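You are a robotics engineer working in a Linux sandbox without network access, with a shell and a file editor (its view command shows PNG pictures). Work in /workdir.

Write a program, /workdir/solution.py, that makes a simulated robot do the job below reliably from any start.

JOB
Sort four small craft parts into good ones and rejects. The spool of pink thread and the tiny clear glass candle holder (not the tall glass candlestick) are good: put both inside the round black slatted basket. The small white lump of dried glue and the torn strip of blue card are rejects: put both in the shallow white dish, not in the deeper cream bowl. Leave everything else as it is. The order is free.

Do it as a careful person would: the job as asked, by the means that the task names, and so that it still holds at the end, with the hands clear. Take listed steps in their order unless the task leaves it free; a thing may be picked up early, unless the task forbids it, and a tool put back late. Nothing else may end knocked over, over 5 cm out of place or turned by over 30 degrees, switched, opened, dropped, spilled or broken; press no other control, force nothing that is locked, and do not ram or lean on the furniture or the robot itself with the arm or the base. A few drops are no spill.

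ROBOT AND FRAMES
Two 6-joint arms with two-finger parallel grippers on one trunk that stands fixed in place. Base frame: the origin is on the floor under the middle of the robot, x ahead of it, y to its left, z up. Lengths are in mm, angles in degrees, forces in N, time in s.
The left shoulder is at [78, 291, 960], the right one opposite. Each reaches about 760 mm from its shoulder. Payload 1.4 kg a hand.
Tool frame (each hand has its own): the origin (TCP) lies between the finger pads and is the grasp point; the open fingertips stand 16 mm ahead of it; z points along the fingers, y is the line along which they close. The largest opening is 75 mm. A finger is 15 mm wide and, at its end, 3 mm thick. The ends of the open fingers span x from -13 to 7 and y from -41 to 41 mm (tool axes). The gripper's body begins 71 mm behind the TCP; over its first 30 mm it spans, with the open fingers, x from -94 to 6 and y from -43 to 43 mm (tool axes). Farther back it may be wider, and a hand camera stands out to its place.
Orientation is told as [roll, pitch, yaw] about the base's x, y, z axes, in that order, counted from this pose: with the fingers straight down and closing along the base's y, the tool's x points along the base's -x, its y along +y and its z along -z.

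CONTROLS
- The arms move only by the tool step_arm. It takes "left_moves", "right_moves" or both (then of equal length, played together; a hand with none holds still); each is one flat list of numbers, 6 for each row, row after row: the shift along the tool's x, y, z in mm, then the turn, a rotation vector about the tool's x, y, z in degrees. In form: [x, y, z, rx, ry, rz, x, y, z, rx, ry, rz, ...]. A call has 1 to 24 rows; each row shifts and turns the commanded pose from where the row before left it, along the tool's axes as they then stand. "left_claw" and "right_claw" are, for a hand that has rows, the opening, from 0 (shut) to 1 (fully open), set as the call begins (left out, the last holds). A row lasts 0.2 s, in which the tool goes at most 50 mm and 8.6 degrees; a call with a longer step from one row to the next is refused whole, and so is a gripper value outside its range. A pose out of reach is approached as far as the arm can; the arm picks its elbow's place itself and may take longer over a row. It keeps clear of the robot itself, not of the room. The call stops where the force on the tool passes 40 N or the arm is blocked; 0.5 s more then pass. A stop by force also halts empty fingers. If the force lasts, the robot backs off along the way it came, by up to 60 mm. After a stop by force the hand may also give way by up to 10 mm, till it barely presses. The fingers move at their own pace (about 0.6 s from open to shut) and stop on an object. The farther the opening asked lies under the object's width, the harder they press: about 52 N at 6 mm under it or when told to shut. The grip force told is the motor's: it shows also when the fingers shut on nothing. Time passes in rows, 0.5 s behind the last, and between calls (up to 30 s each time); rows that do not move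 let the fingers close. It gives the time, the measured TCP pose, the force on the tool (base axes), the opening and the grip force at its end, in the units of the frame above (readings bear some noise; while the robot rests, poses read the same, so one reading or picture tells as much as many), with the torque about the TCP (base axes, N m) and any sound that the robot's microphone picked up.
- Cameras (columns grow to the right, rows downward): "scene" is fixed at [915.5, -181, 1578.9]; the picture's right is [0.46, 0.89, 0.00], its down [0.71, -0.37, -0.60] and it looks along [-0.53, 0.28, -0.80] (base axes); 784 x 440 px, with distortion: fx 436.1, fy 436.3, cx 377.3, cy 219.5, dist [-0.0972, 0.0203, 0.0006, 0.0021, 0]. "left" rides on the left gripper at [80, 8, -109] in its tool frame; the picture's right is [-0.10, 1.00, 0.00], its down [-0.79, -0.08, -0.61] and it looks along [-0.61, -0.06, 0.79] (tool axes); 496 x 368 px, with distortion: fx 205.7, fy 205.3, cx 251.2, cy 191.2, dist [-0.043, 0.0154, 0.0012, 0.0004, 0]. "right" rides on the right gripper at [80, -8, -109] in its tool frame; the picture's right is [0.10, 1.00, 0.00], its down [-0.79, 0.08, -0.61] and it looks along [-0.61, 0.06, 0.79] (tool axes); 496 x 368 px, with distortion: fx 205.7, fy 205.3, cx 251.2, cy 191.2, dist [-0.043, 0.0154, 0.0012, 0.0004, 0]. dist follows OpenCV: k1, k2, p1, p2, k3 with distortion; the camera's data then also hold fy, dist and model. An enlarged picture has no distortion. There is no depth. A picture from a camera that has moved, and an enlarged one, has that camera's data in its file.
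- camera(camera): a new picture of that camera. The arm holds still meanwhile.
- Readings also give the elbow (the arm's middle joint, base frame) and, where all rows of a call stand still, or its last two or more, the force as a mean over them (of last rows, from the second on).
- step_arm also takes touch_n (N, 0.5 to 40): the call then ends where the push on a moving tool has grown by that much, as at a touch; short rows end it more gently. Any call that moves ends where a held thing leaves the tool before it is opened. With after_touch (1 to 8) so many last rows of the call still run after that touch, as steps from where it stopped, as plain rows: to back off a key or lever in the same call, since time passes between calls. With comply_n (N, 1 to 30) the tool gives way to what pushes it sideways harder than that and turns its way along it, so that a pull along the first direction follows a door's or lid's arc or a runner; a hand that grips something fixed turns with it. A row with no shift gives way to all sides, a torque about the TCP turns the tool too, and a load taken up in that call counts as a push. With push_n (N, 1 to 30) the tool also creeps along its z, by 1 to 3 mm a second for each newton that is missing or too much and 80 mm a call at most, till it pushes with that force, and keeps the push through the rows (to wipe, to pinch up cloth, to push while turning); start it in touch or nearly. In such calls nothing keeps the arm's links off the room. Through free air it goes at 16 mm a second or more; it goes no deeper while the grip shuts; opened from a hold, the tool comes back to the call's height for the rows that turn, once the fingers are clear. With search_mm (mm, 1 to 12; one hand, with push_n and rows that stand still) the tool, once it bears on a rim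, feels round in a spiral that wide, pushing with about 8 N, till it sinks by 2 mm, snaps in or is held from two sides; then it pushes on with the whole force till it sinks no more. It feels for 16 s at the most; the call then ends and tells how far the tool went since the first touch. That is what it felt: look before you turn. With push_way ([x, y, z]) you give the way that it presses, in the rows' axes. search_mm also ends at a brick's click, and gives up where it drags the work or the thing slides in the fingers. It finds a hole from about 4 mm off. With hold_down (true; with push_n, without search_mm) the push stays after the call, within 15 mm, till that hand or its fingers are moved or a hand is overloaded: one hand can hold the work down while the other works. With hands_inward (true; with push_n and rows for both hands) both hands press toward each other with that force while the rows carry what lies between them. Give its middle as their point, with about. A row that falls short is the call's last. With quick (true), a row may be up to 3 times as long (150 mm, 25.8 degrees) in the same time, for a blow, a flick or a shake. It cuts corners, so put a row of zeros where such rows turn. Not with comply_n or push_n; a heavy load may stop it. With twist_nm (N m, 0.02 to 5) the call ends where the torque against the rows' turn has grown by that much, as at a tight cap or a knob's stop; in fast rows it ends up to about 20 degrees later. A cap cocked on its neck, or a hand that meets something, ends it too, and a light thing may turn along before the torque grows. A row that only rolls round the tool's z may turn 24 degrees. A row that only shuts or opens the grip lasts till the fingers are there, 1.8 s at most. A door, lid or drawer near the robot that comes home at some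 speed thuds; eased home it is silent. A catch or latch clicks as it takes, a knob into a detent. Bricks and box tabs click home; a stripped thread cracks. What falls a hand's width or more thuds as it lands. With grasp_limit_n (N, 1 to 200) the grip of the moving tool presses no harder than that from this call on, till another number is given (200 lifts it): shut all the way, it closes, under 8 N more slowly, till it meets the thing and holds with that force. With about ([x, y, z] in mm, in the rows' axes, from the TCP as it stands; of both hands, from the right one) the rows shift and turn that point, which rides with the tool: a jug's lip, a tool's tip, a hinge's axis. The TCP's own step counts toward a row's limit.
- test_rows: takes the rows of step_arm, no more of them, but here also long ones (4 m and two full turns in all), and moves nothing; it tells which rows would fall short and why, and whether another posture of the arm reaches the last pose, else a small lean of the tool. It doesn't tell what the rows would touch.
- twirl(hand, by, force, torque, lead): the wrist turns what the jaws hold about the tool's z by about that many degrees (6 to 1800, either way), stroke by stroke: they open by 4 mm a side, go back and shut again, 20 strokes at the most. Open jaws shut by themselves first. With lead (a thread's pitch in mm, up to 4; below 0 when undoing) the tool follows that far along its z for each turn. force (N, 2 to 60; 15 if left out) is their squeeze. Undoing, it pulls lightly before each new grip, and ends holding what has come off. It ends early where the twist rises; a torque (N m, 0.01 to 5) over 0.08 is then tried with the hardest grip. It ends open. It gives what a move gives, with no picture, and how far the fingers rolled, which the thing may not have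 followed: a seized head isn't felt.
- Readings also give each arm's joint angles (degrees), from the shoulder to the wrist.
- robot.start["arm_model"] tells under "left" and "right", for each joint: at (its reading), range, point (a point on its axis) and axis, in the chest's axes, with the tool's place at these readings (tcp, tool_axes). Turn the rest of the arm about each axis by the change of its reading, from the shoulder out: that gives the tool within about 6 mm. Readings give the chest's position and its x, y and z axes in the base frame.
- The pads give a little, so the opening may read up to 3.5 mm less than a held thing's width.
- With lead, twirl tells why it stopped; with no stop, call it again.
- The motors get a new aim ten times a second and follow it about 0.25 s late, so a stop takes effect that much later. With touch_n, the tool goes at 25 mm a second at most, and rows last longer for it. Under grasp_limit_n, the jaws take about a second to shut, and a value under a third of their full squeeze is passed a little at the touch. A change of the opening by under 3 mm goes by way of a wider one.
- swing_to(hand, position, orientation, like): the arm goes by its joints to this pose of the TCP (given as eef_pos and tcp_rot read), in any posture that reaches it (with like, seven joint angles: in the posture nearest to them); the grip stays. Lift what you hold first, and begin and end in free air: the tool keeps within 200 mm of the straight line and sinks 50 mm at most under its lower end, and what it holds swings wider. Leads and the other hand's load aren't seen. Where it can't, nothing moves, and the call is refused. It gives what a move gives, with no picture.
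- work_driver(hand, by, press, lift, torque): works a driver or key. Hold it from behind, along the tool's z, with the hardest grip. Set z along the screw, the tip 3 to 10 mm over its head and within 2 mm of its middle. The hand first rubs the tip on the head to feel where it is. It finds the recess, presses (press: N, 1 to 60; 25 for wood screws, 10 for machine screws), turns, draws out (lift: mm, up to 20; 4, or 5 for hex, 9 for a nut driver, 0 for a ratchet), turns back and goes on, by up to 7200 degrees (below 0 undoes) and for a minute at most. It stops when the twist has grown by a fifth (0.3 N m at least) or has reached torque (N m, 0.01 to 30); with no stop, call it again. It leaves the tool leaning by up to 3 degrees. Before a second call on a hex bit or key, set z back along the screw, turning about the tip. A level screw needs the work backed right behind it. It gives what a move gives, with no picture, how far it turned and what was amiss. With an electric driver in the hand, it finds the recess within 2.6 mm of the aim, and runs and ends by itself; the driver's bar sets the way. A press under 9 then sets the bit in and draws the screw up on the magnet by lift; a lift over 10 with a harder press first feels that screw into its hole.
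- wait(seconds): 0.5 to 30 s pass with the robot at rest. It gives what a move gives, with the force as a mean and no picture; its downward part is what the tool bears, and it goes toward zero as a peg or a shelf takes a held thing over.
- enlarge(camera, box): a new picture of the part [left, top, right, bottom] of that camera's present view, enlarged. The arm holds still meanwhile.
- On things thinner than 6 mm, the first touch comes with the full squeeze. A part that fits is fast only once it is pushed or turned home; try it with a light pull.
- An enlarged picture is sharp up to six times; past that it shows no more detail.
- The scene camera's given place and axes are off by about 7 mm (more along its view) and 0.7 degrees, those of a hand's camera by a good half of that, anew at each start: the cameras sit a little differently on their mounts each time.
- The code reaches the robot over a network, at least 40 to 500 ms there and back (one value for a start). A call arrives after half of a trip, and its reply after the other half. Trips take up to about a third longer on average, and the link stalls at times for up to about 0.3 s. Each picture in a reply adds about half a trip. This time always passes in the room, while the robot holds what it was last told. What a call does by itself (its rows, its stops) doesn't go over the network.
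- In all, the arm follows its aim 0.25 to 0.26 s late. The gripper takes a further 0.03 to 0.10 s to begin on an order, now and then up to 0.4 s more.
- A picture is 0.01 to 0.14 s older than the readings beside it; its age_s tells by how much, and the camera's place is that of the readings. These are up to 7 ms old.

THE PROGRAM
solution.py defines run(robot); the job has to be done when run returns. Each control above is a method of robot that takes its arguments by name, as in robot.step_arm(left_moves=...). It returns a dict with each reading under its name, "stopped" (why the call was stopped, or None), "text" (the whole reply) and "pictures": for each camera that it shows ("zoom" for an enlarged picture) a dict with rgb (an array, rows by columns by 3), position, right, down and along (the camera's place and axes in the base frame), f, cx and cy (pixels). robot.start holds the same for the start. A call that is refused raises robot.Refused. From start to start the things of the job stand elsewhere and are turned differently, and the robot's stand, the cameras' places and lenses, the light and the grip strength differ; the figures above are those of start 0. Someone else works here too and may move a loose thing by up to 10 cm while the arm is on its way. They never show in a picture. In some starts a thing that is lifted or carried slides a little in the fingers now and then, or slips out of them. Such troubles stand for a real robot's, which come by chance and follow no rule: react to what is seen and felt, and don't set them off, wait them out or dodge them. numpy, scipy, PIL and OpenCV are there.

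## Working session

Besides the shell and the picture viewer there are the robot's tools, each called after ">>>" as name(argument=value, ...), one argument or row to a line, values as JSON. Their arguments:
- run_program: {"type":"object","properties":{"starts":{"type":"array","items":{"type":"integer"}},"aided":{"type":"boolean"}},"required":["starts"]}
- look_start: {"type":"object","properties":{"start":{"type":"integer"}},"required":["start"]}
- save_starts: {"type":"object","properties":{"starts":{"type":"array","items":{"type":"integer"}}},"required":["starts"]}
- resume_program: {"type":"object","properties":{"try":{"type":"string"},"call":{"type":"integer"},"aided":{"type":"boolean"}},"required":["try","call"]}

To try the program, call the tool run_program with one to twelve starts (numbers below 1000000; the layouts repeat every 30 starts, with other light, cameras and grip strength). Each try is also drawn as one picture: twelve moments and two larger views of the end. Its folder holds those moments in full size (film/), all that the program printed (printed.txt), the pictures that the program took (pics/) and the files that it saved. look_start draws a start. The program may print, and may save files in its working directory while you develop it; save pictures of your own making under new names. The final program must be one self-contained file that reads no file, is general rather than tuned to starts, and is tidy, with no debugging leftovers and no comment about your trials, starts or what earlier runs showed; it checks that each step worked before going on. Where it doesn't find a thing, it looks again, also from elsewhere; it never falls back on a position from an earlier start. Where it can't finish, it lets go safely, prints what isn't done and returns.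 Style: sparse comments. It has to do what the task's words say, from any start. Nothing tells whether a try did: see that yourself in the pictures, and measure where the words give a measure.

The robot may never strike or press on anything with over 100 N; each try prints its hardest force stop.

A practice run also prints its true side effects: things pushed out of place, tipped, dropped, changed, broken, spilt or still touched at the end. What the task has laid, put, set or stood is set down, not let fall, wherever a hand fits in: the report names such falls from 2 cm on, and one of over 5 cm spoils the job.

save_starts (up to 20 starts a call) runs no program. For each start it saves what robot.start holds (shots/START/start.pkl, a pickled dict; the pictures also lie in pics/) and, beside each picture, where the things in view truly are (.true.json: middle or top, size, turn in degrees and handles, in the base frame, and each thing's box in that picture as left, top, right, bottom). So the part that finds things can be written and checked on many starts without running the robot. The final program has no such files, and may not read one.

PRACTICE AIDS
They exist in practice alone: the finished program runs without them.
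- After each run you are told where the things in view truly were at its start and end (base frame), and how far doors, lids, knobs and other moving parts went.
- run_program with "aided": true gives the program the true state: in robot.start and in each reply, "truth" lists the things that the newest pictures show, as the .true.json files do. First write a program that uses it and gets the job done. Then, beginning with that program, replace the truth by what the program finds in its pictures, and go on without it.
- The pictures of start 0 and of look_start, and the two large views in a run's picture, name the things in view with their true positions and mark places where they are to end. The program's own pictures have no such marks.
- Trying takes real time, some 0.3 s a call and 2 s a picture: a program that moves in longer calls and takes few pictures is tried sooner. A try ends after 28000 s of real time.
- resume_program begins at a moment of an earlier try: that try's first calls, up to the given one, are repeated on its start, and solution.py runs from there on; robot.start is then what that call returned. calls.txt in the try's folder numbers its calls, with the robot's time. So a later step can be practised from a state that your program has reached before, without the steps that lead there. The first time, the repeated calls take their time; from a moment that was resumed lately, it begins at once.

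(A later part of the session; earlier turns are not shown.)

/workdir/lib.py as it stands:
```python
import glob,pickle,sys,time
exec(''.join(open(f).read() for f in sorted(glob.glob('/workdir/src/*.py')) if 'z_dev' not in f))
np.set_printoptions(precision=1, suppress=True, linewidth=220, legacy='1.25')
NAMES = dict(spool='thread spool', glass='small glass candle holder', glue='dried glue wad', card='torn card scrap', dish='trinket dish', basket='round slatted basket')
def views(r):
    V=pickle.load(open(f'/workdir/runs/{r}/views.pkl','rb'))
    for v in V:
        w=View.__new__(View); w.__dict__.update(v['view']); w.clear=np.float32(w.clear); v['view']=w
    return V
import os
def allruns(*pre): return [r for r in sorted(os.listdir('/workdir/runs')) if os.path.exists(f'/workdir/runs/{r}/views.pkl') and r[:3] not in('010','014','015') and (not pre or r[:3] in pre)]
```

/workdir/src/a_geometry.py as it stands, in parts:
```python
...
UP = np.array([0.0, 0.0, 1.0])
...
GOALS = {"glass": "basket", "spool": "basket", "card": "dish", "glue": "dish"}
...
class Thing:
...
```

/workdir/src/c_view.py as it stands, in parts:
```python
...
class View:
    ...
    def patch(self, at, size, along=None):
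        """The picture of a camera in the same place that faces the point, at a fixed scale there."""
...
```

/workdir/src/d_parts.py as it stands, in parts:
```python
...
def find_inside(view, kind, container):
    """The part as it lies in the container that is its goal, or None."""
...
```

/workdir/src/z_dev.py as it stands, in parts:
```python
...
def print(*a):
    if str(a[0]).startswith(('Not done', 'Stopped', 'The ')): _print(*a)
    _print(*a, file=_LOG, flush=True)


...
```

>>> run_program(
  starts=[421,430,431,432,433,434,435,436,437,438,439,440],
  aided=true,
)

```text
start 421: the program ran to its end; ended at 309 s after 199 calls; force stops 1, the hardest at 40 N; side effects: none; picture: runs/035_start421/film.png
truly, at the start (base frame, mm): thread spool middle [526.0, -233.0, 771.0], turned 47.0 degrees; round slatted basket middle [695.0, -104.0, 788.0], turned -45.0 degrees; small glass candle holder middle [445.0, -55.0, 764.0], turned -125.0 degrees; dried glue wad middle [429.0, -118.0, 756.0], turned -54.0 degrees; trinket dish middle [567.0, 14.0, 762.0], turned 65.0 degrees; torn card scrap middle [478.0, -166.0, 759.0], turned -8.0 degrees; ring light middle [549.0, 215.0, 955.0], turned -45.0 degrees; glued vase middle [290.0, 542.0, 802.0], turned -45.0 degrees; ring light key middle [528.0, 203.0, 772.0], slid to -0.0 (shut 0.0, open 2.0); shallow plastic tub middle [309.0, 562.0, 777.0], turned -28.0 degrees; eraser middle [589.0, -267.0, 756.0], turned -45.0 degrees; brush water cup middle [631.0, 295.0, 793.0], turned -45.0 degrees; slim vase middle [693.0, 375.0, 835.0], turned -45.0 degrees
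truly, at the end (base frame, mm): thread spool middle [676.0, -110.0, 775.0], turned 60.0 degrees; round slatted basket middle [695.0, -104.0, 788.0], turned -45.0 degrees; small glass candle holder middle [718.0, -88.0, 768.0], turned -140.0 degrees; dried glue wad middle [558.0, -5.0, 766.0], turned -77.0 degrees; trinket dish middle [567.0, 12.0, 762.0], turned 61.0 degrees; torn card scrap middle [564.0, 19.0, 770.0], turned 31.0 degrees; glued vase middle [290.0, 542.0, 802.0], turned -45.0 degrees; shallow plastic tub middle [309.0, 562.0, 777.0], turned -28.0 degrees
truly, parts that move: ring light key slides from 0 (shut) to 2 (open) mm: -0 at the start, -0 to -0 on the way, -0 at the end

start 430: the program ran to its end; ended at 244 s after 146 calls; force stops 0; side effects: none; picture: runs/035_start430/film.png
truly, at the start (base frame, mm): thread spool middle [485.0, 18.0, 771.0], turned -154.0 degrees; round slatted basket middle [638.0, -23.0, 788.0], turned 44.0 degrees; small glass candle holder middle [447.0, 91.0, 764.0], turned 147.0 degrees; dried glue wad middle [325.0, 48.0, 756.0], turned 144.0 degrees; trinket dish middle [511.0, 150.0, 762.0], turned -45.0 degrees; torn card scrap middle [501.0, -74.0, 759.0], turned 156.0 degrees; ring light middle [514.0, 321.0, 955.0], turned -45.0 degrees; ring light key middle [493.0, 309.0, 772.0], slid to -0.0 (shut 0.0, open 2.0); eraser middle [553.0, -161.0, 756.0], turned -45.0 degrees; wide glue brush middle [624.0, 175.0, 756.0], turned -41.0 degrees
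truly, at the end (base frame, mm): thread spool middle [626.0, -31.0, 775.0], turned -165.0 degrees; round slatted basket middle [637.0, -24.0, 788.0], turned 43.0 degrees; small glass candle holder middle [666.0, -24.0, 768.0], turned 136.0 degrees; dried glue wad middle [496.0, 151.0, 766.0], turned 122.0 degrees; trinket dish middle [511.0, 150.0, 762.0], turned -45.0 degrees; torn card scrap middle [516.0, 145.0, 770.0], turned -133.0 degrees; glued vase middle [255.0, 648.0, 802.0], turned -45.0 degrees; shallow plastic tub middle [274.0, 668.0, 777.0], turned -28.0 degrees; silver glitter jar lid middle [133.0, 870.0, 866.0], turned -45.0 degrees; flat glue brush middle [-13.0, 845.0, 756.0], turned -53.0 degrees; silver glitter jar middle [133.0, 870.0, 811.0], turned -45.0 degrees; glue bottle lid middle [60.0, 929.0, 861.0], turned 105.0 degrees
truly, parts that move: ring light key slides from 0 (shut) to 2 (open) mm: -0 at the start, -0 to -0 on the way, -0 at the end

start 431: the program ran to its end; ended at 238 s after 139 calls; force stops 0; side effects: thread spool was let fall 4 cm into its place; small glass candle holder was let fall 3 cm into its place; picture: runs/035_start431/film.png
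truly, at the start (base frame, mm): thread spool middle [622.0, 39.0, 771.0], turned 33.0 degrees; round slatted basket middle [765.0, -34.0, 788.0], turned -45.0 degrees; small glass candle holder middle [624.0, -76.0, 764.0], turned -144.0 degrees; dried glue wad middle [435.0, 13.0, 756.0], turned 150.0 degrees; trinket dish middle [509.0, 113.0, 762.0], turned 11.0 degrees; torn card scrap middle [574.0, -142.0, 759.0], turned 24.0 degrees; ring light middle [620.0, 286.0, 955.0], turned -45.0 degrees; ring light key middle [599.0, 274.0, 772.0], slid to -0.0 (shut 0.0, open 2.0)
truly, at the end (base frame, mm): thread spool middle [770.0, -21.0, 768.0], turned -76.0 degrees; round slatted basket middle [765.0, -34.0, 788.0], turned -45.0 degrees; small glass candle holder middle [769.0, -50.0, 768.0], turned -138.0 degrees; dried glue wad middle [517.0, 99.0, 767.0], turned 90.0 degrees; trinket dish middle [509.0, 113.0, 762.0], turned 11.0 degrees; torn card scrap middle [509.0, 113.0, 769.0], turned 30.0 degrees; glue dish middle [247.0, 719.0, 763.0], turned -26.0 degrees; glued vase middle [361.0, 613.0, 802.0], turned -45.0 degrees; flat glue brush middle [93.0, 810.0, 756.0], turned -53.0 degrees; silver glitter jar lid middle [239.0, 834.0, 866.0], turned -45.0 degrees; shallow plastic tub middle [380.0, 633.0, 777.0], turned -28.0 degrees; silver glitter jar middle [239.0, 834.0, 811.0], turned -45.0 degrees; glue bottle lid middle [166.0, 894.0, 861.0], turned 105.0 degrees; plastic offcut middle [164.0, 851.0, 751.0], turned -38.0 degrees
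truly, parts that move: ring light key slides from 0 (shut) to 2 (open) mm: -0 at the start, -0 to -0 on the way, -0 at the end

start 432: the program ran to its end; ended at 290 s after 179 calls; force stops 0; side effects: none; picture: runs/035_start432/film.png
truly, at the start (base frame, mm): thread spool middle [453.0, -29.0, 771.0], turned -110.0 degrees; round slatted basket middle [708.0, -121.0, 788.0], turned -35.0 degrees; small glass candle holder middle [500.0, 26.0, 764.0], turned -4.0 degrees; dried glue wad middle [418.0, 84.0, 756.0], turned 178.0 degrees; trinket dish middle [579.0, 84.0, 762.0], turned -36.0 degrees; torn card scrap middle [460.0, -96.0, 759.0], turned 24.0 degrees; ring light middle [549.0, 286.0, 955.0], turned -45.0 degrees; ring light key middle [528.0, 274.0, 772.0], slid to -0.0 (shut 0.0, open 2.0); eraser middle [589.0, -196.0, 756.0], turned -45.0 degrees
truly, at the end (base frame, mm): thread spool middle [706.0, -122.0, 775.0], turned -129.0 degrees; round slatted basket middle [708.0, -121.0, 788.0], turned -35.0 degrees; small glass candle holder middle [737.0, -109.0, 768.0], turned -48.0 degrees; dried glue wad middle [560.0, 88.0, 766.0], turned 90.0 degrees; trinket dish middle [579.0, 84.0, 762.0], turned -36.0 degrees; torn card scrap middle [589.0, 79.0, 772.0], turned 46.0 degrees; shallow plastic tub middle [309.0, 633.0, 777.0], turned -28.0 degrees
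truly, parts that move: ring light key slides from 0 (shut) to 2 (open) mm: -0 at the start, -0 to -0 on the way, -0 at the end

start 433: the program ran to its end; ended at 379 s after 203 calls; force stops 0; side effects: none; picture: runs/035_start433/film.png
truly, at the start (base frame, mm): thread spool middle [449.0, -153.0, 771.0], turned 107.0 degrees; round slatted basket middle [624.0, -33.0, 788.0], turned -45.0 degrees; small glass candle holder middle [359.0, 17.0, 764.0], turned 135.0 degrees; dried glue wad middle [309.0, 146.0, 756.0], turned -42.0 degrees; trinket dish middle [489.0, 99.0, 762.0], turned -127.0 degrees; torn card scrap middle [403.0, -75.0, 759.0], turned -124.0 degrees; ring light middle [479.0, 286.0, 955.0], turned -45.0 degrees; ring light key middle [457.0, 274.0, 772.0], slid to -0.0 (shut 0.0, open 2.0); brush water cup middle [561.0, 366.0, 793.0], turned -45.0 degrees; wide glue brush middle [589.0, 139.0, 756.0], turned -41.0 degrees; bead bowl middle [629.0, 262.0, 773.0], turned -45.0 degrees
truly, at the end (base frame, mm): thread spool middle [608.0, -40.0, 775.0], turned 114.0 degrees; round slatted basket middle [624.0, -33.0, 788.0], turned -45.0 degrees; small glass candle holder middle [641.0, -15.0, 768.0], turned 106.0 degrees; dried glue wad middle [476.0, 79.0, 770.0], turned 103.0 degrees; trinket dish middle [489.0, 99.0, 762.0], turned -127.0 degrees; torn card scrap middle [490.0, 100.0, 769.0], turned 139.0 degrees; glued vase middle [219.0, 613.0, 802.0], turned -45.0 degrees; shallow plastic tub middle [238.0, 633.0, 777.0], turned -28.0 degrees; glue dish middle [105.0, 719.0, 763.0], turned -26.0 degrees; silver glitter jar lid middle [97.0, 834.0, 866.0], turned -45.0 degrees; silver glitter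 jar middle [97.0, 834.0, 811.0], turned -45.0 degrees; flat glue brush middle [-49.0, 810.0, 756.0], turned -53.0 degrees; tall glass candlestick middle [190.0, 861.0, 852.0], turned -35.0 degrees; glue bottle lid middle [24.0, 894.0, 861.0], turned 105.0 degrees; tripod clamp jaw middle [396.0, 794.0, 1029.0], slid to -0.3 (shut -2.0, open 20.0); ring light middle [479.0, 286.0, 955.0], turned -45.0 degrees
truly, parts that move: ring light key slides from 0 (shut) to 2 (open) mm: -0 at the start, -0 to -0 on the way, -0 at the end; tripod clamp jaw slides from -2 (shut) to 20 (open) mm: -0.3 at the start, -0.3 to -0.3 on the way, -0.3 at the end; tripod head turns from 0 (shut) to 25 (open) degrees: 0.2 at the start, 0.2 to 0.2 on the way, 0.2 at the end

start 434: the program ran to its end; ended at 287 s after 151 calls; force stops 0; side effects: none; picture: runs/035_start434/film.png
truly, at the start (base frame, mm): thread spool middle [571.0, 16.0, 771.0], turned -138.0 degrees; round slatted basket middle [675.0, -99.0, 788.0], turned 121.0 degrees; small glass candle holder middle [432.0, 70.0, 764.0], turned 12.0 degrees; dried glue wad middle [322.0, 155.0, 756.0], turned -83.0 degrees; trinket dish middle [546.0, 115.0, 762.0], turned -45.0 degrees; torn card scrap middle [497.0, -62.0, 759.0], turned 160.0 degrees; ring light middle [549.0, 286.0, 955.0], turned -45.0 degrees; eraser middle [589.0, -196.0, 756.0], turned -45.0 degrees; ring light key middle [528.0, 274.0, 772.0], slid to -0.0 (shut 0.0, open 2.0)
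truly, at the end (base frame, mm): thread spool middle [657.0, -107.0, 775.0], turned -154.0 degrees; round slatted basket middle [674.0, -100.0, 788.0], turned 121.0 degrees; small glass candle holder middle [701.0, -102.0, 768.0], turned -13.0 degrees; dried glue wad middle [564.0, 108.0, 768.0], turned -123.0 degrees; trinket dish middle [546.0, 115.0, 762.0], turned -46.0 degrees; torn card scrap middle [541.0, 123.0, 771.0], turned -139.0 degrees; glued vase middle [290.0, 613.0, 802.0], turned -45.0 degrees; glue dish middle [176.0, 719.0, 763.0], turned -26.0 degrees; shallow plastic tub middle [309.0, 633.0, 777.0], turned -28.0 degrees; silver glitter jar lid middle [168.0, 834.0, 866.0], turned -45.0 degrees; flat glue brush middle [22.0, 810.0, 756.0], turned -53.0 degrees; silver glitter jar middle [168.0, 834.0, 811.0], turned -45.0 degrees; glue bottle lid middle [95.0, 894.0, 861.0], turned 105.0 degrees; glue bottle middle [95.0, 894.0, 807.0], turned 105.0 degrees; tall glass candlestick middle [260.0, 861.0, 852.0], turned -35.0 degrees
truly, parts that move: ring light key slides from 0 (shut) to 2 (open) mm: -0 at the start, -0 to -0 on the way, -0 at the end

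start 435: the program ran to its end; ended at 254 s after 146 calls; force stops 0; side effects: none; picture: runs/035_start435/film.png
truly, at the start (base frame, mm): thread spool middle [570.0, -126.0, 771.0], turned 106.0 degrees; round slatted basket middle [700.0, -202.0, 788.0], turned 117.0 degrees; small glass candle holder middle [417.0, 13.0, 764.0], turned -118.0 degrees; dried glue wad middle [329.0, 29.0, 756.0], turned 161.0 degrees; trinket dish middle [564.0, 12.0, 762.0], turned -138.0 degrees; torn card scrap middle [347.0, -91.0, 759.0], turned 142.0 degrees; ring light middle [549.0, 215.0, 955.0], turned -45.0 degrees; ring light key middle [528.0, 203.0, 772.0], slid to -0.0 (shut 0.0, open 2.0)
truly, at the end (base frame, mm): thread spool middle [689.0, -205.0, 775.0], turned 94.0 degrees; round slatted basket middle [700.0, -202.0, 788.0], turned 117.0 degrees; small glass candle holder middle [724.0, -190.0, 768.0], turned -158.0 degrees; dried glue wad middle [571.0, -7.0, 764.0], turned 103.0 degrees; trinket dish middle [564.0, 12.0, 762.0], turned -138.0 degrees; torn card scrap middle [561.0, 15.0, 769.0], turned -150.0 degrees; glued vase middle [290.0, 542.0, 802.0], turned -45.0 degrees; glue dish middle [176.0, 648.0, 763.0], turned -26.0 degrees; silver glitter jar lid middle [168.0, 764.0, 866.0], turned -45.0 degrees; shallow plastic tub middle [309.0, 562.0, 777.0], turned -28.0 degrees; flat glue brush middle [22.0, 739.0, 756.0], turned -53.0 degrees; silver glitter jar middle [168.0, 764.0, 811.0], turned -45.0 degrees; glue bottle lid middle [95.0, 823.0, 861.0], turned 105.0 degrees; glue bottle middle [95.0, 823.0, 807.0], turned 105.0 degrees; tall glass candlestick middle [260.0, 790.0, 852.0], turned -35.0 degrees
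truly, parts that move: ring light key slides from 0 (shut) to 2 (open) mm: -0 at the start, -0 to -0 on the way, -0 at the end; tripod clamp jaw slides from -2 (shut) to 20 (open) mm: -0.3 at the start, -0.3 to -0.3 on the way, -0.3 at the end; tripod head turns from 0 (shut) to 25 (open) degrees: 0.2 at the start, 0.2 to 0.2 on the way, 0.2 at the end

start 436: the program ran to its end; ended at 300 s after 182 calls; force stops 0; side effects: none; picture: runs/035_start436/film.png
truly, at the start (base frame, mm): thread spool middle [576.0, -105.0, 771.0], turned 118.0 degrees; round slatted basket middle [747.0, -146.0, 788.0], turned -171.0 degrees; small glass candle holder middle [606.0, 12.0, 764.0], turned 122.0 degrees; dried glue wad middle [330.0, 28.0, 756.0], turned -152.0 degrees; trinket dish middle [430.0, 115.0, 762.0], turned -134.0 degrees; torn card scrap middle [457.0, -128.0, 759.0], turned -40.0 degrees; ring light middle [549.0, 286.0, 955.0], turned -45.0 degrees; eraser middle [589.0, -196.0, 756.0], turned -45.0 degrees; ring light key middle [528.0, 274.0, 772.0], slid to -0.0 (shut 0.0, open 2.0)
truly, at the end (base frame, mm): thread spool middle [756.0, -146.0, 779.0], turned 107.0 degrees; round slatted basket middle [747.0, -146.0, 788.0], turned -171.0 degrees; small glass candle holder middle [780.0, -133.0, 768.0], turned 112.0 degrees; dried glue wad middle [433.0, 96.0, 765.0], turned 101.0 degrees; trinket dish middle [430.0, 115.0, 762.0], turned -134.0 degrees; torn card scrap middle [428.0, 117.0, 767.0], turned 32.0 degrees; glued vase middle [290.0, 613.0, 802.0], turned -45.0 degrees; glue dish middle [176.0, 719.0, 763.0], turned -26.0 degrees; shallow plastic tub middle [309.0, 633.0, 777.0], turned -28.0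 degrees; silver glitter jar lid middle [168.0, 834.0, 866.0], turned -45.0 degrees; flat glue brush middle [22.0, 810.0, 756.0], turned -53.0 degrees; silver glitter jar middle [168.0, 834.0, 811.0], turned -45.0 degrees; glue bottle lid middle [95.0, 894.0, 861.0], turned 105.0 degrees
truly, parts that move: ring light key slides from 0 (shut) to 2 (open) mm: -0 at the start, -0 to -0 on the way, -0 at the end

start 437: the program ran to its end; ended at 442 s after 244 calls; force stops 0; side effects: none; picture: runs/035_start437/film.png
truly, at the start (base frame, mm): thread spool middle [493.0, -30.0, 771.0], turned -118.0 degrees; round slatted basket middle [727.0, -146.0, 788.0], turned 23.0 degrees; small glass candle holder middle [619.0, -28.0, 764.0], turned -84.0 degrees; dried glue wad middle [413.0, 2.0, 756.0], turned -92.0 degrees; trinket dish middle [462.0, 87.0, 762.0], turned -46.0 degrees; torn card scrap middle [548.0, -81.0, 759.0], turned 72.0 degrees; ring light middle [549.0, 286.0, 955.0], turned -45.0 degrees; eraser middle [589.0, -196.0, 756.0], turned -45.0 degrees; ring light key middle [528.0, 274.0, 772.0], slid to -0.0 (shut 0.0, open 2.0)
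truly, at the end (base frame, mm): thread spool middle [715.0, -151.0, 775.0], turned -137.0 degrees; round slatted basket middle [726.0, -147.0, 788.0], turned 22.0 degrees; small glass candle holder middle [761.0, -143.0, 768.0], turned -90.0 degrees; dried glue wad middle [457.0, 93.0, 768.0], turned -73.0 degrees; trinket dish middle [462.0, 87.0, 762.0], turned -46.0 degrees; torn card scrap middle [468.0, 80.0, 770.0], turned 44.0 degrees; glued vase middle [290.0, 613.0, 802.0], turned -45.0 degrees; glue dish middle [176.0, 719.0, 763.0], turned -26.0 degrees; shallow plastic tub middle [309.0, 633.0, 777.0], turned -28.0 degrees; silver glitter jar lid middle [168.0, 834.0, 866.0], turned -45.0 degrees; flat glue brush middle [22.0, 810.0, 756.0], turned -53.0 degrees; silver glitter jar middle [168.0, 834.0, 811.0], turned -45.0 degrees; glue bottle lid middle [95.0, 894.0, 861.0], turned 105.0 degrees; glue bottle middle [95.0, 894.0, 807.0], turned 105.0 degrees; tall glass candlestick middle [261.0, 861.0, 852.0], turned -35.0 degrees
truly, parts that move: ring light key slides from 0 (shut) to 2 (open) mm: -0 at the start, -0 to -0 on the way, -0 at the end

start 438: the program ran to its end; ended at 311 s after 196 calls; force stops 0; side effects: none; picture: runs/035_start438/film.png
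truly, at the start (base frame, mm): thread spool middle [505.0, -212.0, 771.0], turned 147.0 degrees; round slatted basket middle [617.0, -130.0, 788.0], turned -39.0 degrees; small glass candle holder middle [497.0, -76.0, 764.0], turned -45.0 degrees; dried glue wad middle [339.0, 79.0, 756.0], turned 131.0 degrees; trinket dish middle [470.0, 47.0, 762.0], turned 101.0 degrees; torn card scrap middle [395.0, -121.0, 759.0], turned -77.0 degrees; ring light middle [549.0, 215.0, 955.0], turned -45.0 degrees; ring light key middle [528.0, 203.0, 772.0], slid to -0.0 (shut 0.0, open 2.0)
truly, at the end (base frame, mm): thread spool middle [598.0, -146.0, 775.0], turned 176.0 degrees; round slatted basket middle [617.0, -130.0, 788.0], turned -39.0 degrees; small glass candle holder middle [619.0, -116.0, 768.0], turned -17.0 degrees; dried glue wad middle [479.0, 30.0, 764.0], turned 107.0 degrees; trinket dish middle [469.0, 47.0, 762.0], turned 101.0 degrees; torn card scrap middle [466.0, 53.0, 770.0], turned -132.0 degrees; glue dish middle [176.0, 648.0, 763.0], turned -26.0 degrees; glued vase middle [290.0, 542.0, 802.0], turned -45.0 degrees; shallow plastic tub middle [309.0, 562.0, 777.0], turned -28.0 degrees
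truly, parts that move: ring light key slides from 0 (shut) to 2 (open) mm: -0 at the start, -0 to -0 on the way, -0 at the end

start 439: the program ran to its end; ended at 334 s after 165 calls; force stops 0; side effects: small glass candle holder was let fall 3 cm into its place; picture: runs/035_start439/film.png
truly, at the start (base frame, mm): thread spool middle [479.0, 33.0, 771.0], turned -93.0 degrees; round slatted basket middle [730.0, 2.0, 788.0], turned -45.0 degrees; small glass candle holder middle [540.0, -18.0, 764.0], turned -52.0 degrees; dried glue wad middle [371.0, 93.0, 756.0], turned -23.0 degrees; trinket dish middle [474.0, 185.0, 762.0], turned -138.0 degrees; torn card scrap middle [490.0, -66.0, 759.0], turned -178.0 degrees; ring light middle [585.0, 321.0, 955.0], turned -45.0 degrees; ring light key middle [563.0, 309.0, 772.0], slid to -0.0 (shut 0.0, open 2.0)
truly, at the end (base frame, mm): thread spool middle [759.0, 0.0, 775.0], turned -95.0 degrees; round slatted basket middle [730.0, 2.0, 788.0], turned -45.0 degrees; small glass candle holder middle [717.0, 13.0, 768.0], turned -65.0 degrees; dried glue wad middle [479.0, 167.0, 766.0], turned -72.0 degrees; trinket dish middle [474.0, 185.0, 762.0], turned -138.0 degrees; torn card scrap middle [473.0, 186.0, 769.0], turned -137.0 degrees; glued vase middle [325.0, 648.0, 802.0], turned -45.0 degrees; glue dish middle [211.0, 755.0, 763.0], turned -26.0 degrees; shallow plastic tub middle [344.0, 668.0, 777.0], turned -28.0 degrees; flat glue brush middle [57.0, 845.0, 756.0], turned -53.0 degrees; silver glitter jar lid middle [203.0, 870.0, 866.0], turned -45.0 degrees; silver glitter jar middle [203.0, 870.0, 811.0], turned -45.0 degrees
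truly, parts that move: ring light key slides from 0 (shut) to 2 (open) mm: -0 at the start, -0 to -0 on the way, -0 at the end

start 440: the program ran to its end; ended at 265 s after 152 calls; force stops 0; side effects: none; picture: runs/035_start440/film.png
truly, at the start (base frame, mm): thread spool middle [590.0, -39.0, 771.0], turned -83.0 degrees; round slatted basket middle [693.0, -113.0, 788.0], turned 41.0 degrees; small glass candle holder middle [470.0, 45.0, 764.0], turned -57.0 degrees; dried glue wad middle [274.0, 84.0, 756.0], turned -86.0 degrees; trinket dish middle [546.0, 115.0, 762.0], turned -45.0 degrees; torn card scrap middle [476.0, -73.0, 759.0], turned -111.0 degrees; ring light middle [549.0, 286.0, 955.0], turned -45.0 degrees; eraser middle [589.0, -196.0, 756.0], turned -45.0 degrees; ring light key middle [528.0, 274.0, 772.0], slid to -0.0 (shut 0.0, open 2.0)
truly, at the end (base frame, mm): thread spool middle [688.0, -118.0, 775.0], turned -61.0 degrees; round slatted basket middle [693.0, -113.0, 788.0], turned 41.0 degrees; small glass candle holder middle [726.0, -112.0, 768.0], turned -73.0 degrees; dried glue wad middle [561.0, 106.0, 764.0], turned -67.0 degrees; trinket dish middle [546.0, 116.0, 762.0], turned -45.0 degrees; torn card scrap middle [541.0, 123.0, 771.0], turned -138.0 degrees; glued vase middle [290.0, 613.0, 802.0], turned -45.0 degrees; glue dish middle [176.0, 719.0, 763.0], turned -26.0 degrees; shallow plastic tub middle [309.0, 633.0, 777.0], turned -28.0 degrees; flat glue brush middle [22.0, 810.0, 756.0], turned -53.0 degrees; silver glitter jar middle [168.0, 834.0, 811.0], turned -45.0 degrees; plastic offcut middle [93.0, 851.0, 751.0], turned -38.0 degrees; glue bottle middle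 [95.0, 894.0, 807.0], turned 105.0 degrees; tall glass candlestick middle [260.0, 861.0, 852.0], turned -35.0 degrees
truly, parts that move: ring light key slides from 0 (shut) to 2 (open) mm: -0 at the start, -0 to -0 on the way, -0 at the end
```

```bash
cd /workdir && python3 brief.py 035
```

```text
035_start421 ! follow #13 hand ['basket 1.56 at [688. -90.] yaw 0 err [2.2 1.9]', 'dish 0.87 at [555.  24.] yaw 0 err [-2.2 -1.9]'] over 
   GLASS s0.84(0,-1) s0.81(-3,-3) g31.0 f1 f1 mv:glass(1,1,-4)#40 
   SPOOL s0.84(2,-3) s0.74(7,-4) g25.9 f0 f0 
   CARD s0.84(2,0) s0.80(0,-2) L-0.8 STOP#96topped in row 12 (right hand): the force on the tool passed its limit at 40  !failed#100 gap74.9 ! not inside card none survey 
   CARD s0.80(3,-4) s0.72(0,-6) L3.1 g17.3 f8 f8 STOP#132left !heldup#132 gap15.0 !notlowered f9 f9 mv:card(5,-10,-6)#143 
   GLUE s1.08(1,-5) s1.10(1,-4) L-1.7 g36.5 f2 f2 !heldup#175 gap36.5 !notlowered f11 f13 mv:wad(13,-6,-16)#187 nudge#187
035_start430 
   GLASS s0.74(0,0) s0.74(-3,0) g30.4 f2 f2 mv:glass(2,1,-4)#33 
   SPOOL s0.84(0,0) s0.75(-1,-1) g26.3 f2 f1 nudge#67 
   CARD s0.90(2,-2) s0.90(1,-1) L2.4 g17.4 f13 f12 mv:card(-2,5,-12)#98 
   GLUE s0.93(0,2) s0.93(0,2) L3.0 !eased#119 gap48.9 L2.5 g35.6 f17 f18 mv:wad(3,18,-19)#134
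035_start431 
   GLASS s0.98(-3,1) s0.88(-6,1) g30.8 f38 f40 mv:glass(15,6,-43)#32 
   SPOOL s0.80(-1,0) s0.74(-1,0) g27.0 f35 f35 mv:spool(38,15,-44)#64 
   CARD s0.87(0,0) s0.84(-1,1) L2.0 g17.3 f13 f11 mv:card(0,5,-8)#95 
   GLUE s0.98(0,0) s0.95(0,0) L-0.9 g35.5 f23 f23 mv:wad(23,6,-17)#127 mv:card(-4,2,-1)#127
035_start432 
   GLASS s0.74(-1,4) s0.53(0,9) mv:glass(-3,4,0)#20 STOP#21left !failed#25 gap75.0 ! not inside glass none survey 
   GLASS s0.65(0,6) mv:glass(36,-60,0)#41 mv:glass(6,-10,0)#42 s0.87(-6,1) s0.86(-2,0) s0.87(-3,0) g30.8 f2 f2 mv:glass(1,1,-4)#68 
   SPOOL s0.85(-2,1) s0.73(-5,0) g27.1 f4 f3 
   CARD s0.87(-3,1) s0.83(-2,2) L0.6 g17.2 f12 f14 mv:card(-6,7,-10)#134 
   GLUE s0.84(-3,0) s0.88(-3,1) L2.2 g35.6 f15 f14 mv:wad(4,6,-11)#167 mv:card(5,-3,2)#167
035_start433 
   GLASS s0.83(-1,4) s0.94(-2,1) g30.8 f2 f2 
   SPOOL s0.80(0,1) s0.75(0,1) g25.7 f0 f0 mv:spool(4,2,-4)#66 
   CARD s0.90(0,1) s0.85(-1,1) L1.6 g17.6 f9 f9 mv:card(3,6,-5)#98 
   GLUE s0.99(-1,0) s0.98(-1,2) L5.0 !eased#121 gap48.0 L5.5 mv:wad(-15,-23,0)#123 !failed#126 gap74.9 ! not inside glue none survey 
   GLUE s0.99(-6,-2) s1.02(-7,-2) L4.9 mv:wad(-4,-5,0)#150 mv:wad(24,-20,0)#151 !failed#154 gap74.5 ! not inside glue none survey 
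   GLUE s0.96(-4,0) s0.99(-3,-1) L2.8 !eased#178 gap48.0 L3.1 g35.9 f12 f12 mv:wad(3,-1,-8)#191 mv:card(4,6,0)#191
035_start434 
   GLASS s0.84(1,3) s0.80(-1,2) mv:glass(-3,3,0)#19 g29.7 f1 f1 mv:glass(3,1,-5)#36 
   SPOOL s0.90(0,0) s0.80(0,0) g25.8 f9 f8 mv:spool(0,0,-11)#69 nudge#69 nudge#70 
   CARD s0.83(0,0) s0.79(0,0) L0.8 g17.4 f13 f13 mv:card(3,-5,-3)#102 
   GLUE s1.13(-1,1) s1.00(-1,0) L0.6 !eased#124 gap48.0 L0.8 g36.6 f13 f13 mv:wad(-1,0,-5)#139
035_start435 
   GLASS s0.89(-1,5) s0.87(-1,5) g30.7 f1 f1 
   SPOOL s0.84(0,0) s0.77(0,0) g26.3 f0 f0 
   CARD s0.87(-1,2) s0.76(-1,2) L1.2 !eased#87 gap23.1 L1.4 g17.7 f10 f11 mv:card(1,-2,-10)#103 
   GLUE s0.97(-2,3) s0.93(-1,3) L2.0 g36.1 f19 f19 mv:wad(7,2,-18)#134
035_start436 
   GLASS s0.89(1,2) mv:glass(-71,47,0)#31 s0.84(1,-2) s0.89(-2,0) s0.88(-4,0) g30.1 f26 f22 mv:glass(8,1,-23)#57 
   SPOOL s0.76(0,3) s0.76(-1,2) g27.0 f11 f9 mv:spool(17,3,-8)#89 
   CARD s0.87(1,2) s0.80(-1,6) L0.8 !eased#111 gap22.7 L1.3 mv:card(-2,-4,0)#114 g17.3 f8 f9 mv:card(-7,6,-8)#127 
   GLUE s0.86(-3,0) s0.84(-3,-1) L1.1 !eased#153 gap48.6 L1.3 g36.6 f21 f21 mv:wad(14,1,-20)#170 mv:card(-6,7,-2)#170
035_start437 
   GLASS s0.84(3,3) s0.87(2,3) g29.7 f1 f1 mv:glass(1,1,-4)#33 ! not inside glass none survey over over over over over over over over over ! peer glass True 
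   SPOOL s0.80(0,0) s0.80(-2,-1) g27.1 f0 f0 nudge#87 
   CARD s0.88(-1,2) s0.86(-1,1) L0.2 STOP#108left !failed#112 gap74.5 ! not inside card none survey 
   CARD s0.84(0,1) s0.77(-1,2) L0.8 g16.6 f8 STOP#136left !putback#137 gap0.0 ! not inside card none survey 
   CARD s0.86(0,0) s0.81(0,0) L1.5 g16.8 f8 f8 mv:card(-1,2,-5)#173 
   GLUE s1.14(0,0) s0.97(-3,0) L-0.1 g37.5 f21 f21 mv:wad(-5,4,-15)#204 ! not inside glue none survey over over over over over over over over over ! peer glue True ! not inside glue none survey
035_start438 
   GLASS s0.80(3,0) s0.83(1,1) g29.6 f0 f0 ! not inside glass none survey over over over over over over over over over ! peer glass True 
   SPOOL s0.74(1,0) s0.73(1,0) g26.1 f0 f0 ! not inside spool none survey over over over over over over over over over ! peer spool True 
   CARD s0.90(1,-1) s0.89(1,-2) L1.9 mv:card(4,1,0)#134 g17.6 f8 f8 mv:card(0,-2,-5)#146 
   GLUE s0.96(-1,-2) s1.02(-1,-1) L1.0 g36.3 f20 f20 mv:wad(3,2,-20)#179 nudge#179 ! not inside spool none survey
035_start439 
   GLASS s0.90(-2,3) s0.92(-2,1) g30.7 f33 f34 mv:glass(5,3,-28)#33 
   SPOOL s0.87(-3,0) s0.74(-3,0) g27.0 f23 f22 mv:spool(12,6,-26)#66 
   CARD s0.81(-3,2) mv:card(80,-23,0)#79 ! lost none (close 0.21) !failed#84 gap75.0 ! not inside card none survey 
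   CARD s0.82(-3,1) s0.78(-4,1) L-0.8 g17.1 f8 f8 mv:card(-4,4,-4)#119 
   GLUE s1.01(0,2) s1.05(0,2) L-0.6 g36.3 f23 f22 mv:wad(15,4,-21)#153 mv:card(-5,4,-1)#153
035_start440 
   GLASS s0.86(-2,0) s0.75(-3,1) g30.7 f1 f1 
   SPOOL s0.80(0,0) s0.66(0,1) g26.2 f0 f0 
   CARD s0.89(-1,2) s0.86(-1,1) L0.1 !eased#90 gap23.0 L-0.1 g16.3 f14 f13 mv:card(1,-3,-6)#107 
   GLUE s1.09(0,-1) s1.16(0,-1) L-1.1 g37.9 f22 f21 mv:wad(2,1,-22)#140 nudge#140
```

```bash
cd /workdir && sed -n '/PICK card/,/SURVEY/p' runs/035_start421/dev.txt | head -24; sed -n 90,101p runs/035_start421/calls.txt | cut -c1-260; grep -n -B3 -A3 "STOP" runs/034_start422/dev.txt | cut -c1-260; cat show.py
```

```text
PICK card 131.0 card 0.87 at [ 471. -148.] yaw 170 err [3.  5.2] eyaw -2
  plan tilt 8 yaw -4 roll -29 gap 42 r 438 skew 0
  look #84 ['basket', 'dish'] twist [-1.   2.6 -2. ] shift [ 3.3 -8.7 -4.3] mounts 4
  spot card 0.84 at [ 470. -154.] yaw 174 err [ 2.1 -0.9] eyaw 2 (close 0.84)
  plan tilt 9 yaw -4 roll -24 gap 42 r 435 skew 0
  look #88 ['dish'] twist [-1.1  3.1 -1.7] shift [ 3.4 -7.4 -2. ] mounts 4
  spot card 0.80 at [ 469. -155.] yaw 172 err [ 0.5 -2.1] eyaw 0 (close 0.80)
  plan tilt 8 yaw -4 roll -26 gap 42 r 433 skew 0
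  landed  #93 tips -0.8 cmd [ -1.2  -1.9 -10.9] F [-1.6 -0.7  5.4] gap 41.9 0.0 obj(tool) [0.9 1.8 7.3] z 759.0 tilt 0
  down    #94 tips -0.5 cmd [ -1.3  -0.8 -11.1] F [-3.7 -1.1  3.7] gap 24.0 1.2 obj(tool) [1.2 2.9 7.4] z 759.0 tilt 0
  shut    #95 tips -0.5 cmd [ -1.6  -0.9 -11.1] F [-4.3 -1.3  4.6] gap 17.6 1.7 obj(tool) [1.3 1.8 7.4] z 759.0 tilt 0
  STOP call 96 stopped in row 12 (right hand): the force on the tool passed its limit at 40 N (the readings are from after the stop); the commanded pose is now the measured one
  ! failed #100 tips 68.6 cmd [ 4.2  1.7 11.1] F [ 0.8 -0.2 -1.4] gap 74.9 0.0 obj(tool) [ 8.5 -4.8 76.6] z 759.0 tilt 0
! not inside card none
SURVEY ['card']
PICK card 171.6 card 0.87 at [ 461. -160.] yaw 170 err [2.4 4.7] eyaw -1
  plan tilt 21 yaw -12 roll -29 gap 42 r 425 skew 0
  look #112 ['basket', 'dish'] twist [-1.4  3.  -1.9] shift [ 1.6 -8.3 -2.2] mounts 5
  spot card 0.80 at [ 463. -169.] yaw 170 err [ 3.8 -4.3] eyaw -1 (close 0.80)
  plan tilt 21 yaw -12 roll -28 gap 42 r 423 skew 0
  look #116 ['basket', 'dish'] twist [-1.2  2.7 -1.1] shift [ -1.3 -10.6  -1.8] mounts 5
  spot card 0.72 at [ 460. -171.] yaw 172 err [ 0.5 -6.9] eyaw 1 (close 0.72)
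  plan tilt 22 yaw -11 roll -25 gap 42 r 420 skew 0
  landed  #120 tips 3.1 cmd [ 0.2 -0.9 -7.7] F [-3.3  0.   5.8] gap 42.2 0.1 obj(tool) [ 3.5  6.5 11.2] z 759.0 tilt 0
90 143.6 s step_arm
91 144.7 s step_arm
92 145.7 s step_arm
93 146.6 s step_arm
94 152.0 s step_arm
95 154.3 s step_arm
96 157.2 s step_arm
97 157.9 s step_arm
98 159.2 s step_arm
99 161.0 s step_arm
100 162.4 s step_arm
101 165.5 s step_arm
80-  plan tilt 4 yaw -8 roll -60 gap 42 r 439 skew 0
81-  landed  #95 tips 2.2 cmd [ -4.4  -3.8 -12.6] F [1.6 1.4 4.7] gap 42.1 0.0 obj(tool) [-0.3 -3.1 10.6] z 759.0 tilt 0
82-  down    #96 tips 1.6 cmd [ -1.3  -0.1 -12. ] F [1.5 0.5 5. ] gap 23.4 1.1 obj(tool) [-2.4  0.7 10.3] z 759.0 tilt 0
83:  STOP call 97 stopped in row 3 (right hand): the force on the tool passed its limit at 40 N (the readings are from after the stop); the commanded pose is now the measured one
84-  shut    #97 tips 6.6 cmd [0. 0. 0.] F [-4.4 -3.3  2.5] gap 12.2 3.9 obj(tool) [-0.7 -1.1 14.9] z 759.0 tilt 0
85-  landed  #101 tips 2.0 cmd [ 0.  -0.7 -7.5] F [1.6 1.5 5.6] gap 23.4 0.5 obj(tool) [-1.7 -1.7 10.5] z 759.0 tilt 0
86-  down    #101 tips 2.0 cmd [ 0.  -0.7 -7.5] F [1.6 1.5 5.6] gap 23.4 0.5 obj(tool) [-1.7 -1.7 10.5] z 759.0 tilt 0
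87-  shut    #102 tips 1.7 cmd [ 0.4  0.6 -7.2] F [1.1 0.8 4.9] gap 16.9 4.4 obj(tool) [-2.  -1.3 10.3] z 759.0 tilt 0
88-  picked  #104 tips 38.1 cmd [ 4.8  4.7 13.4] F [ 0.7 -0.6 -1.6] gap 16.9 3.0 obj(tool) [-1.9 -1.1 11.9] z 794.0 tilt 2
89-  fall 6 [11.4 -0.  90.5 11.9  0. ]
90:  STOP call 105 stopped in row 22 (right hand): the held thing left the tool; the commanded pose is now the measured one
91-  ! putback #106 tips 59.4 cmd [-0.4  0.5  0.3] F [3.2 1.6 0.7] gap 0.0 46.2 obj(tool) [19.6  3.2 65. ] z 759.0 tilt 0
92-! not inside card none
93-SURVEY ['card']
from lib import *
r=sys.argv[1]; calls=[int(a) for a in sys.argv[2:]]
ims=[]
for v in views(r):
    if v['call'] in calls:
        w=v['view']; im=w.rgb.copy()
        im[w.clear==0]=im[w.clear==0]*0.6+np.array([0,0,40])
        for k,(at,yaw,ly,sc) in v['things'].items():
            t=Thing(k,at,yaw,ly,at[2]-TABLE); P,_=w.outline(t.points(),6)
            for u in w.project(P) if len(P) else []: cv2.circle(im,tuple(int(x) for x in u),1,(0,255,0),-1)
        for k,n in NAMES.items():
            if n in v['truth']:
                u=w.project(np.array(v['truth'][n]['centre'])+v['offset']); cv2.drawMarker(im,tuple(int(x) for x in u),(255,255,0),cv2.MARKER_CROSS,8)
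        s=440/im.shape[0]; im=cv2.resize(im,None,fx=s,fy=s); im=np.pad(im,((0,0),(0,784-im.shape[1]),(0,0)))[:440]
        cv2.putText(im,'%d %s'%(v['call'],v['tag']),(5,18),0,0.6,(255,255,0),1); ims.append(im)
while len(ims)%2: ims.append(0*ims[0])
cv2.imwrite('o.png',np.vstack([np.hstack(ims[i:i+2]) for i in range(0,len(ims),2)])[...,::-1])
```

```bash
cd /workdir && cat > t_ni.py <<'EOF'
from lib import *
tiles=[]
for r in sys.argv[1:]:
  for v in views(r):
    if v['tag']=='inside':
        w=v['view']; 
        for kind in GOALS:
            g=GOALS[kind]
            if kind not in v['sorted']|{v['kind']} or GOALS[v['args'][0]]!=g: continue
            at,yaw,_,_=v['things'][g]; c=Thing(g,at)
            if find_inside(w,kind,c) is None:
                P=w.patch(c.at+15*UP,170); im=P.rgb.copy(); im[P.clear==0]//=2
                im=np.uint8(255*(im/255.)**0.6); cv2.putText(im,f"{r[-4:]} {v['call']} {kind}",(3,14),0,0.45,(255,255,0),1); tiles.append(im)
while len(tiles)%5: tiles.append(0*tiles[0])
cv2.imwrite('o.png',np.vstack([np.hstack(tiles[i:i+5]) for i in range(0,len(tiles),5)])[...,::-1]); print(len(tiles))
EOF
python3 t_ni.py 035_start437 035_start438
```

```text
10
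```

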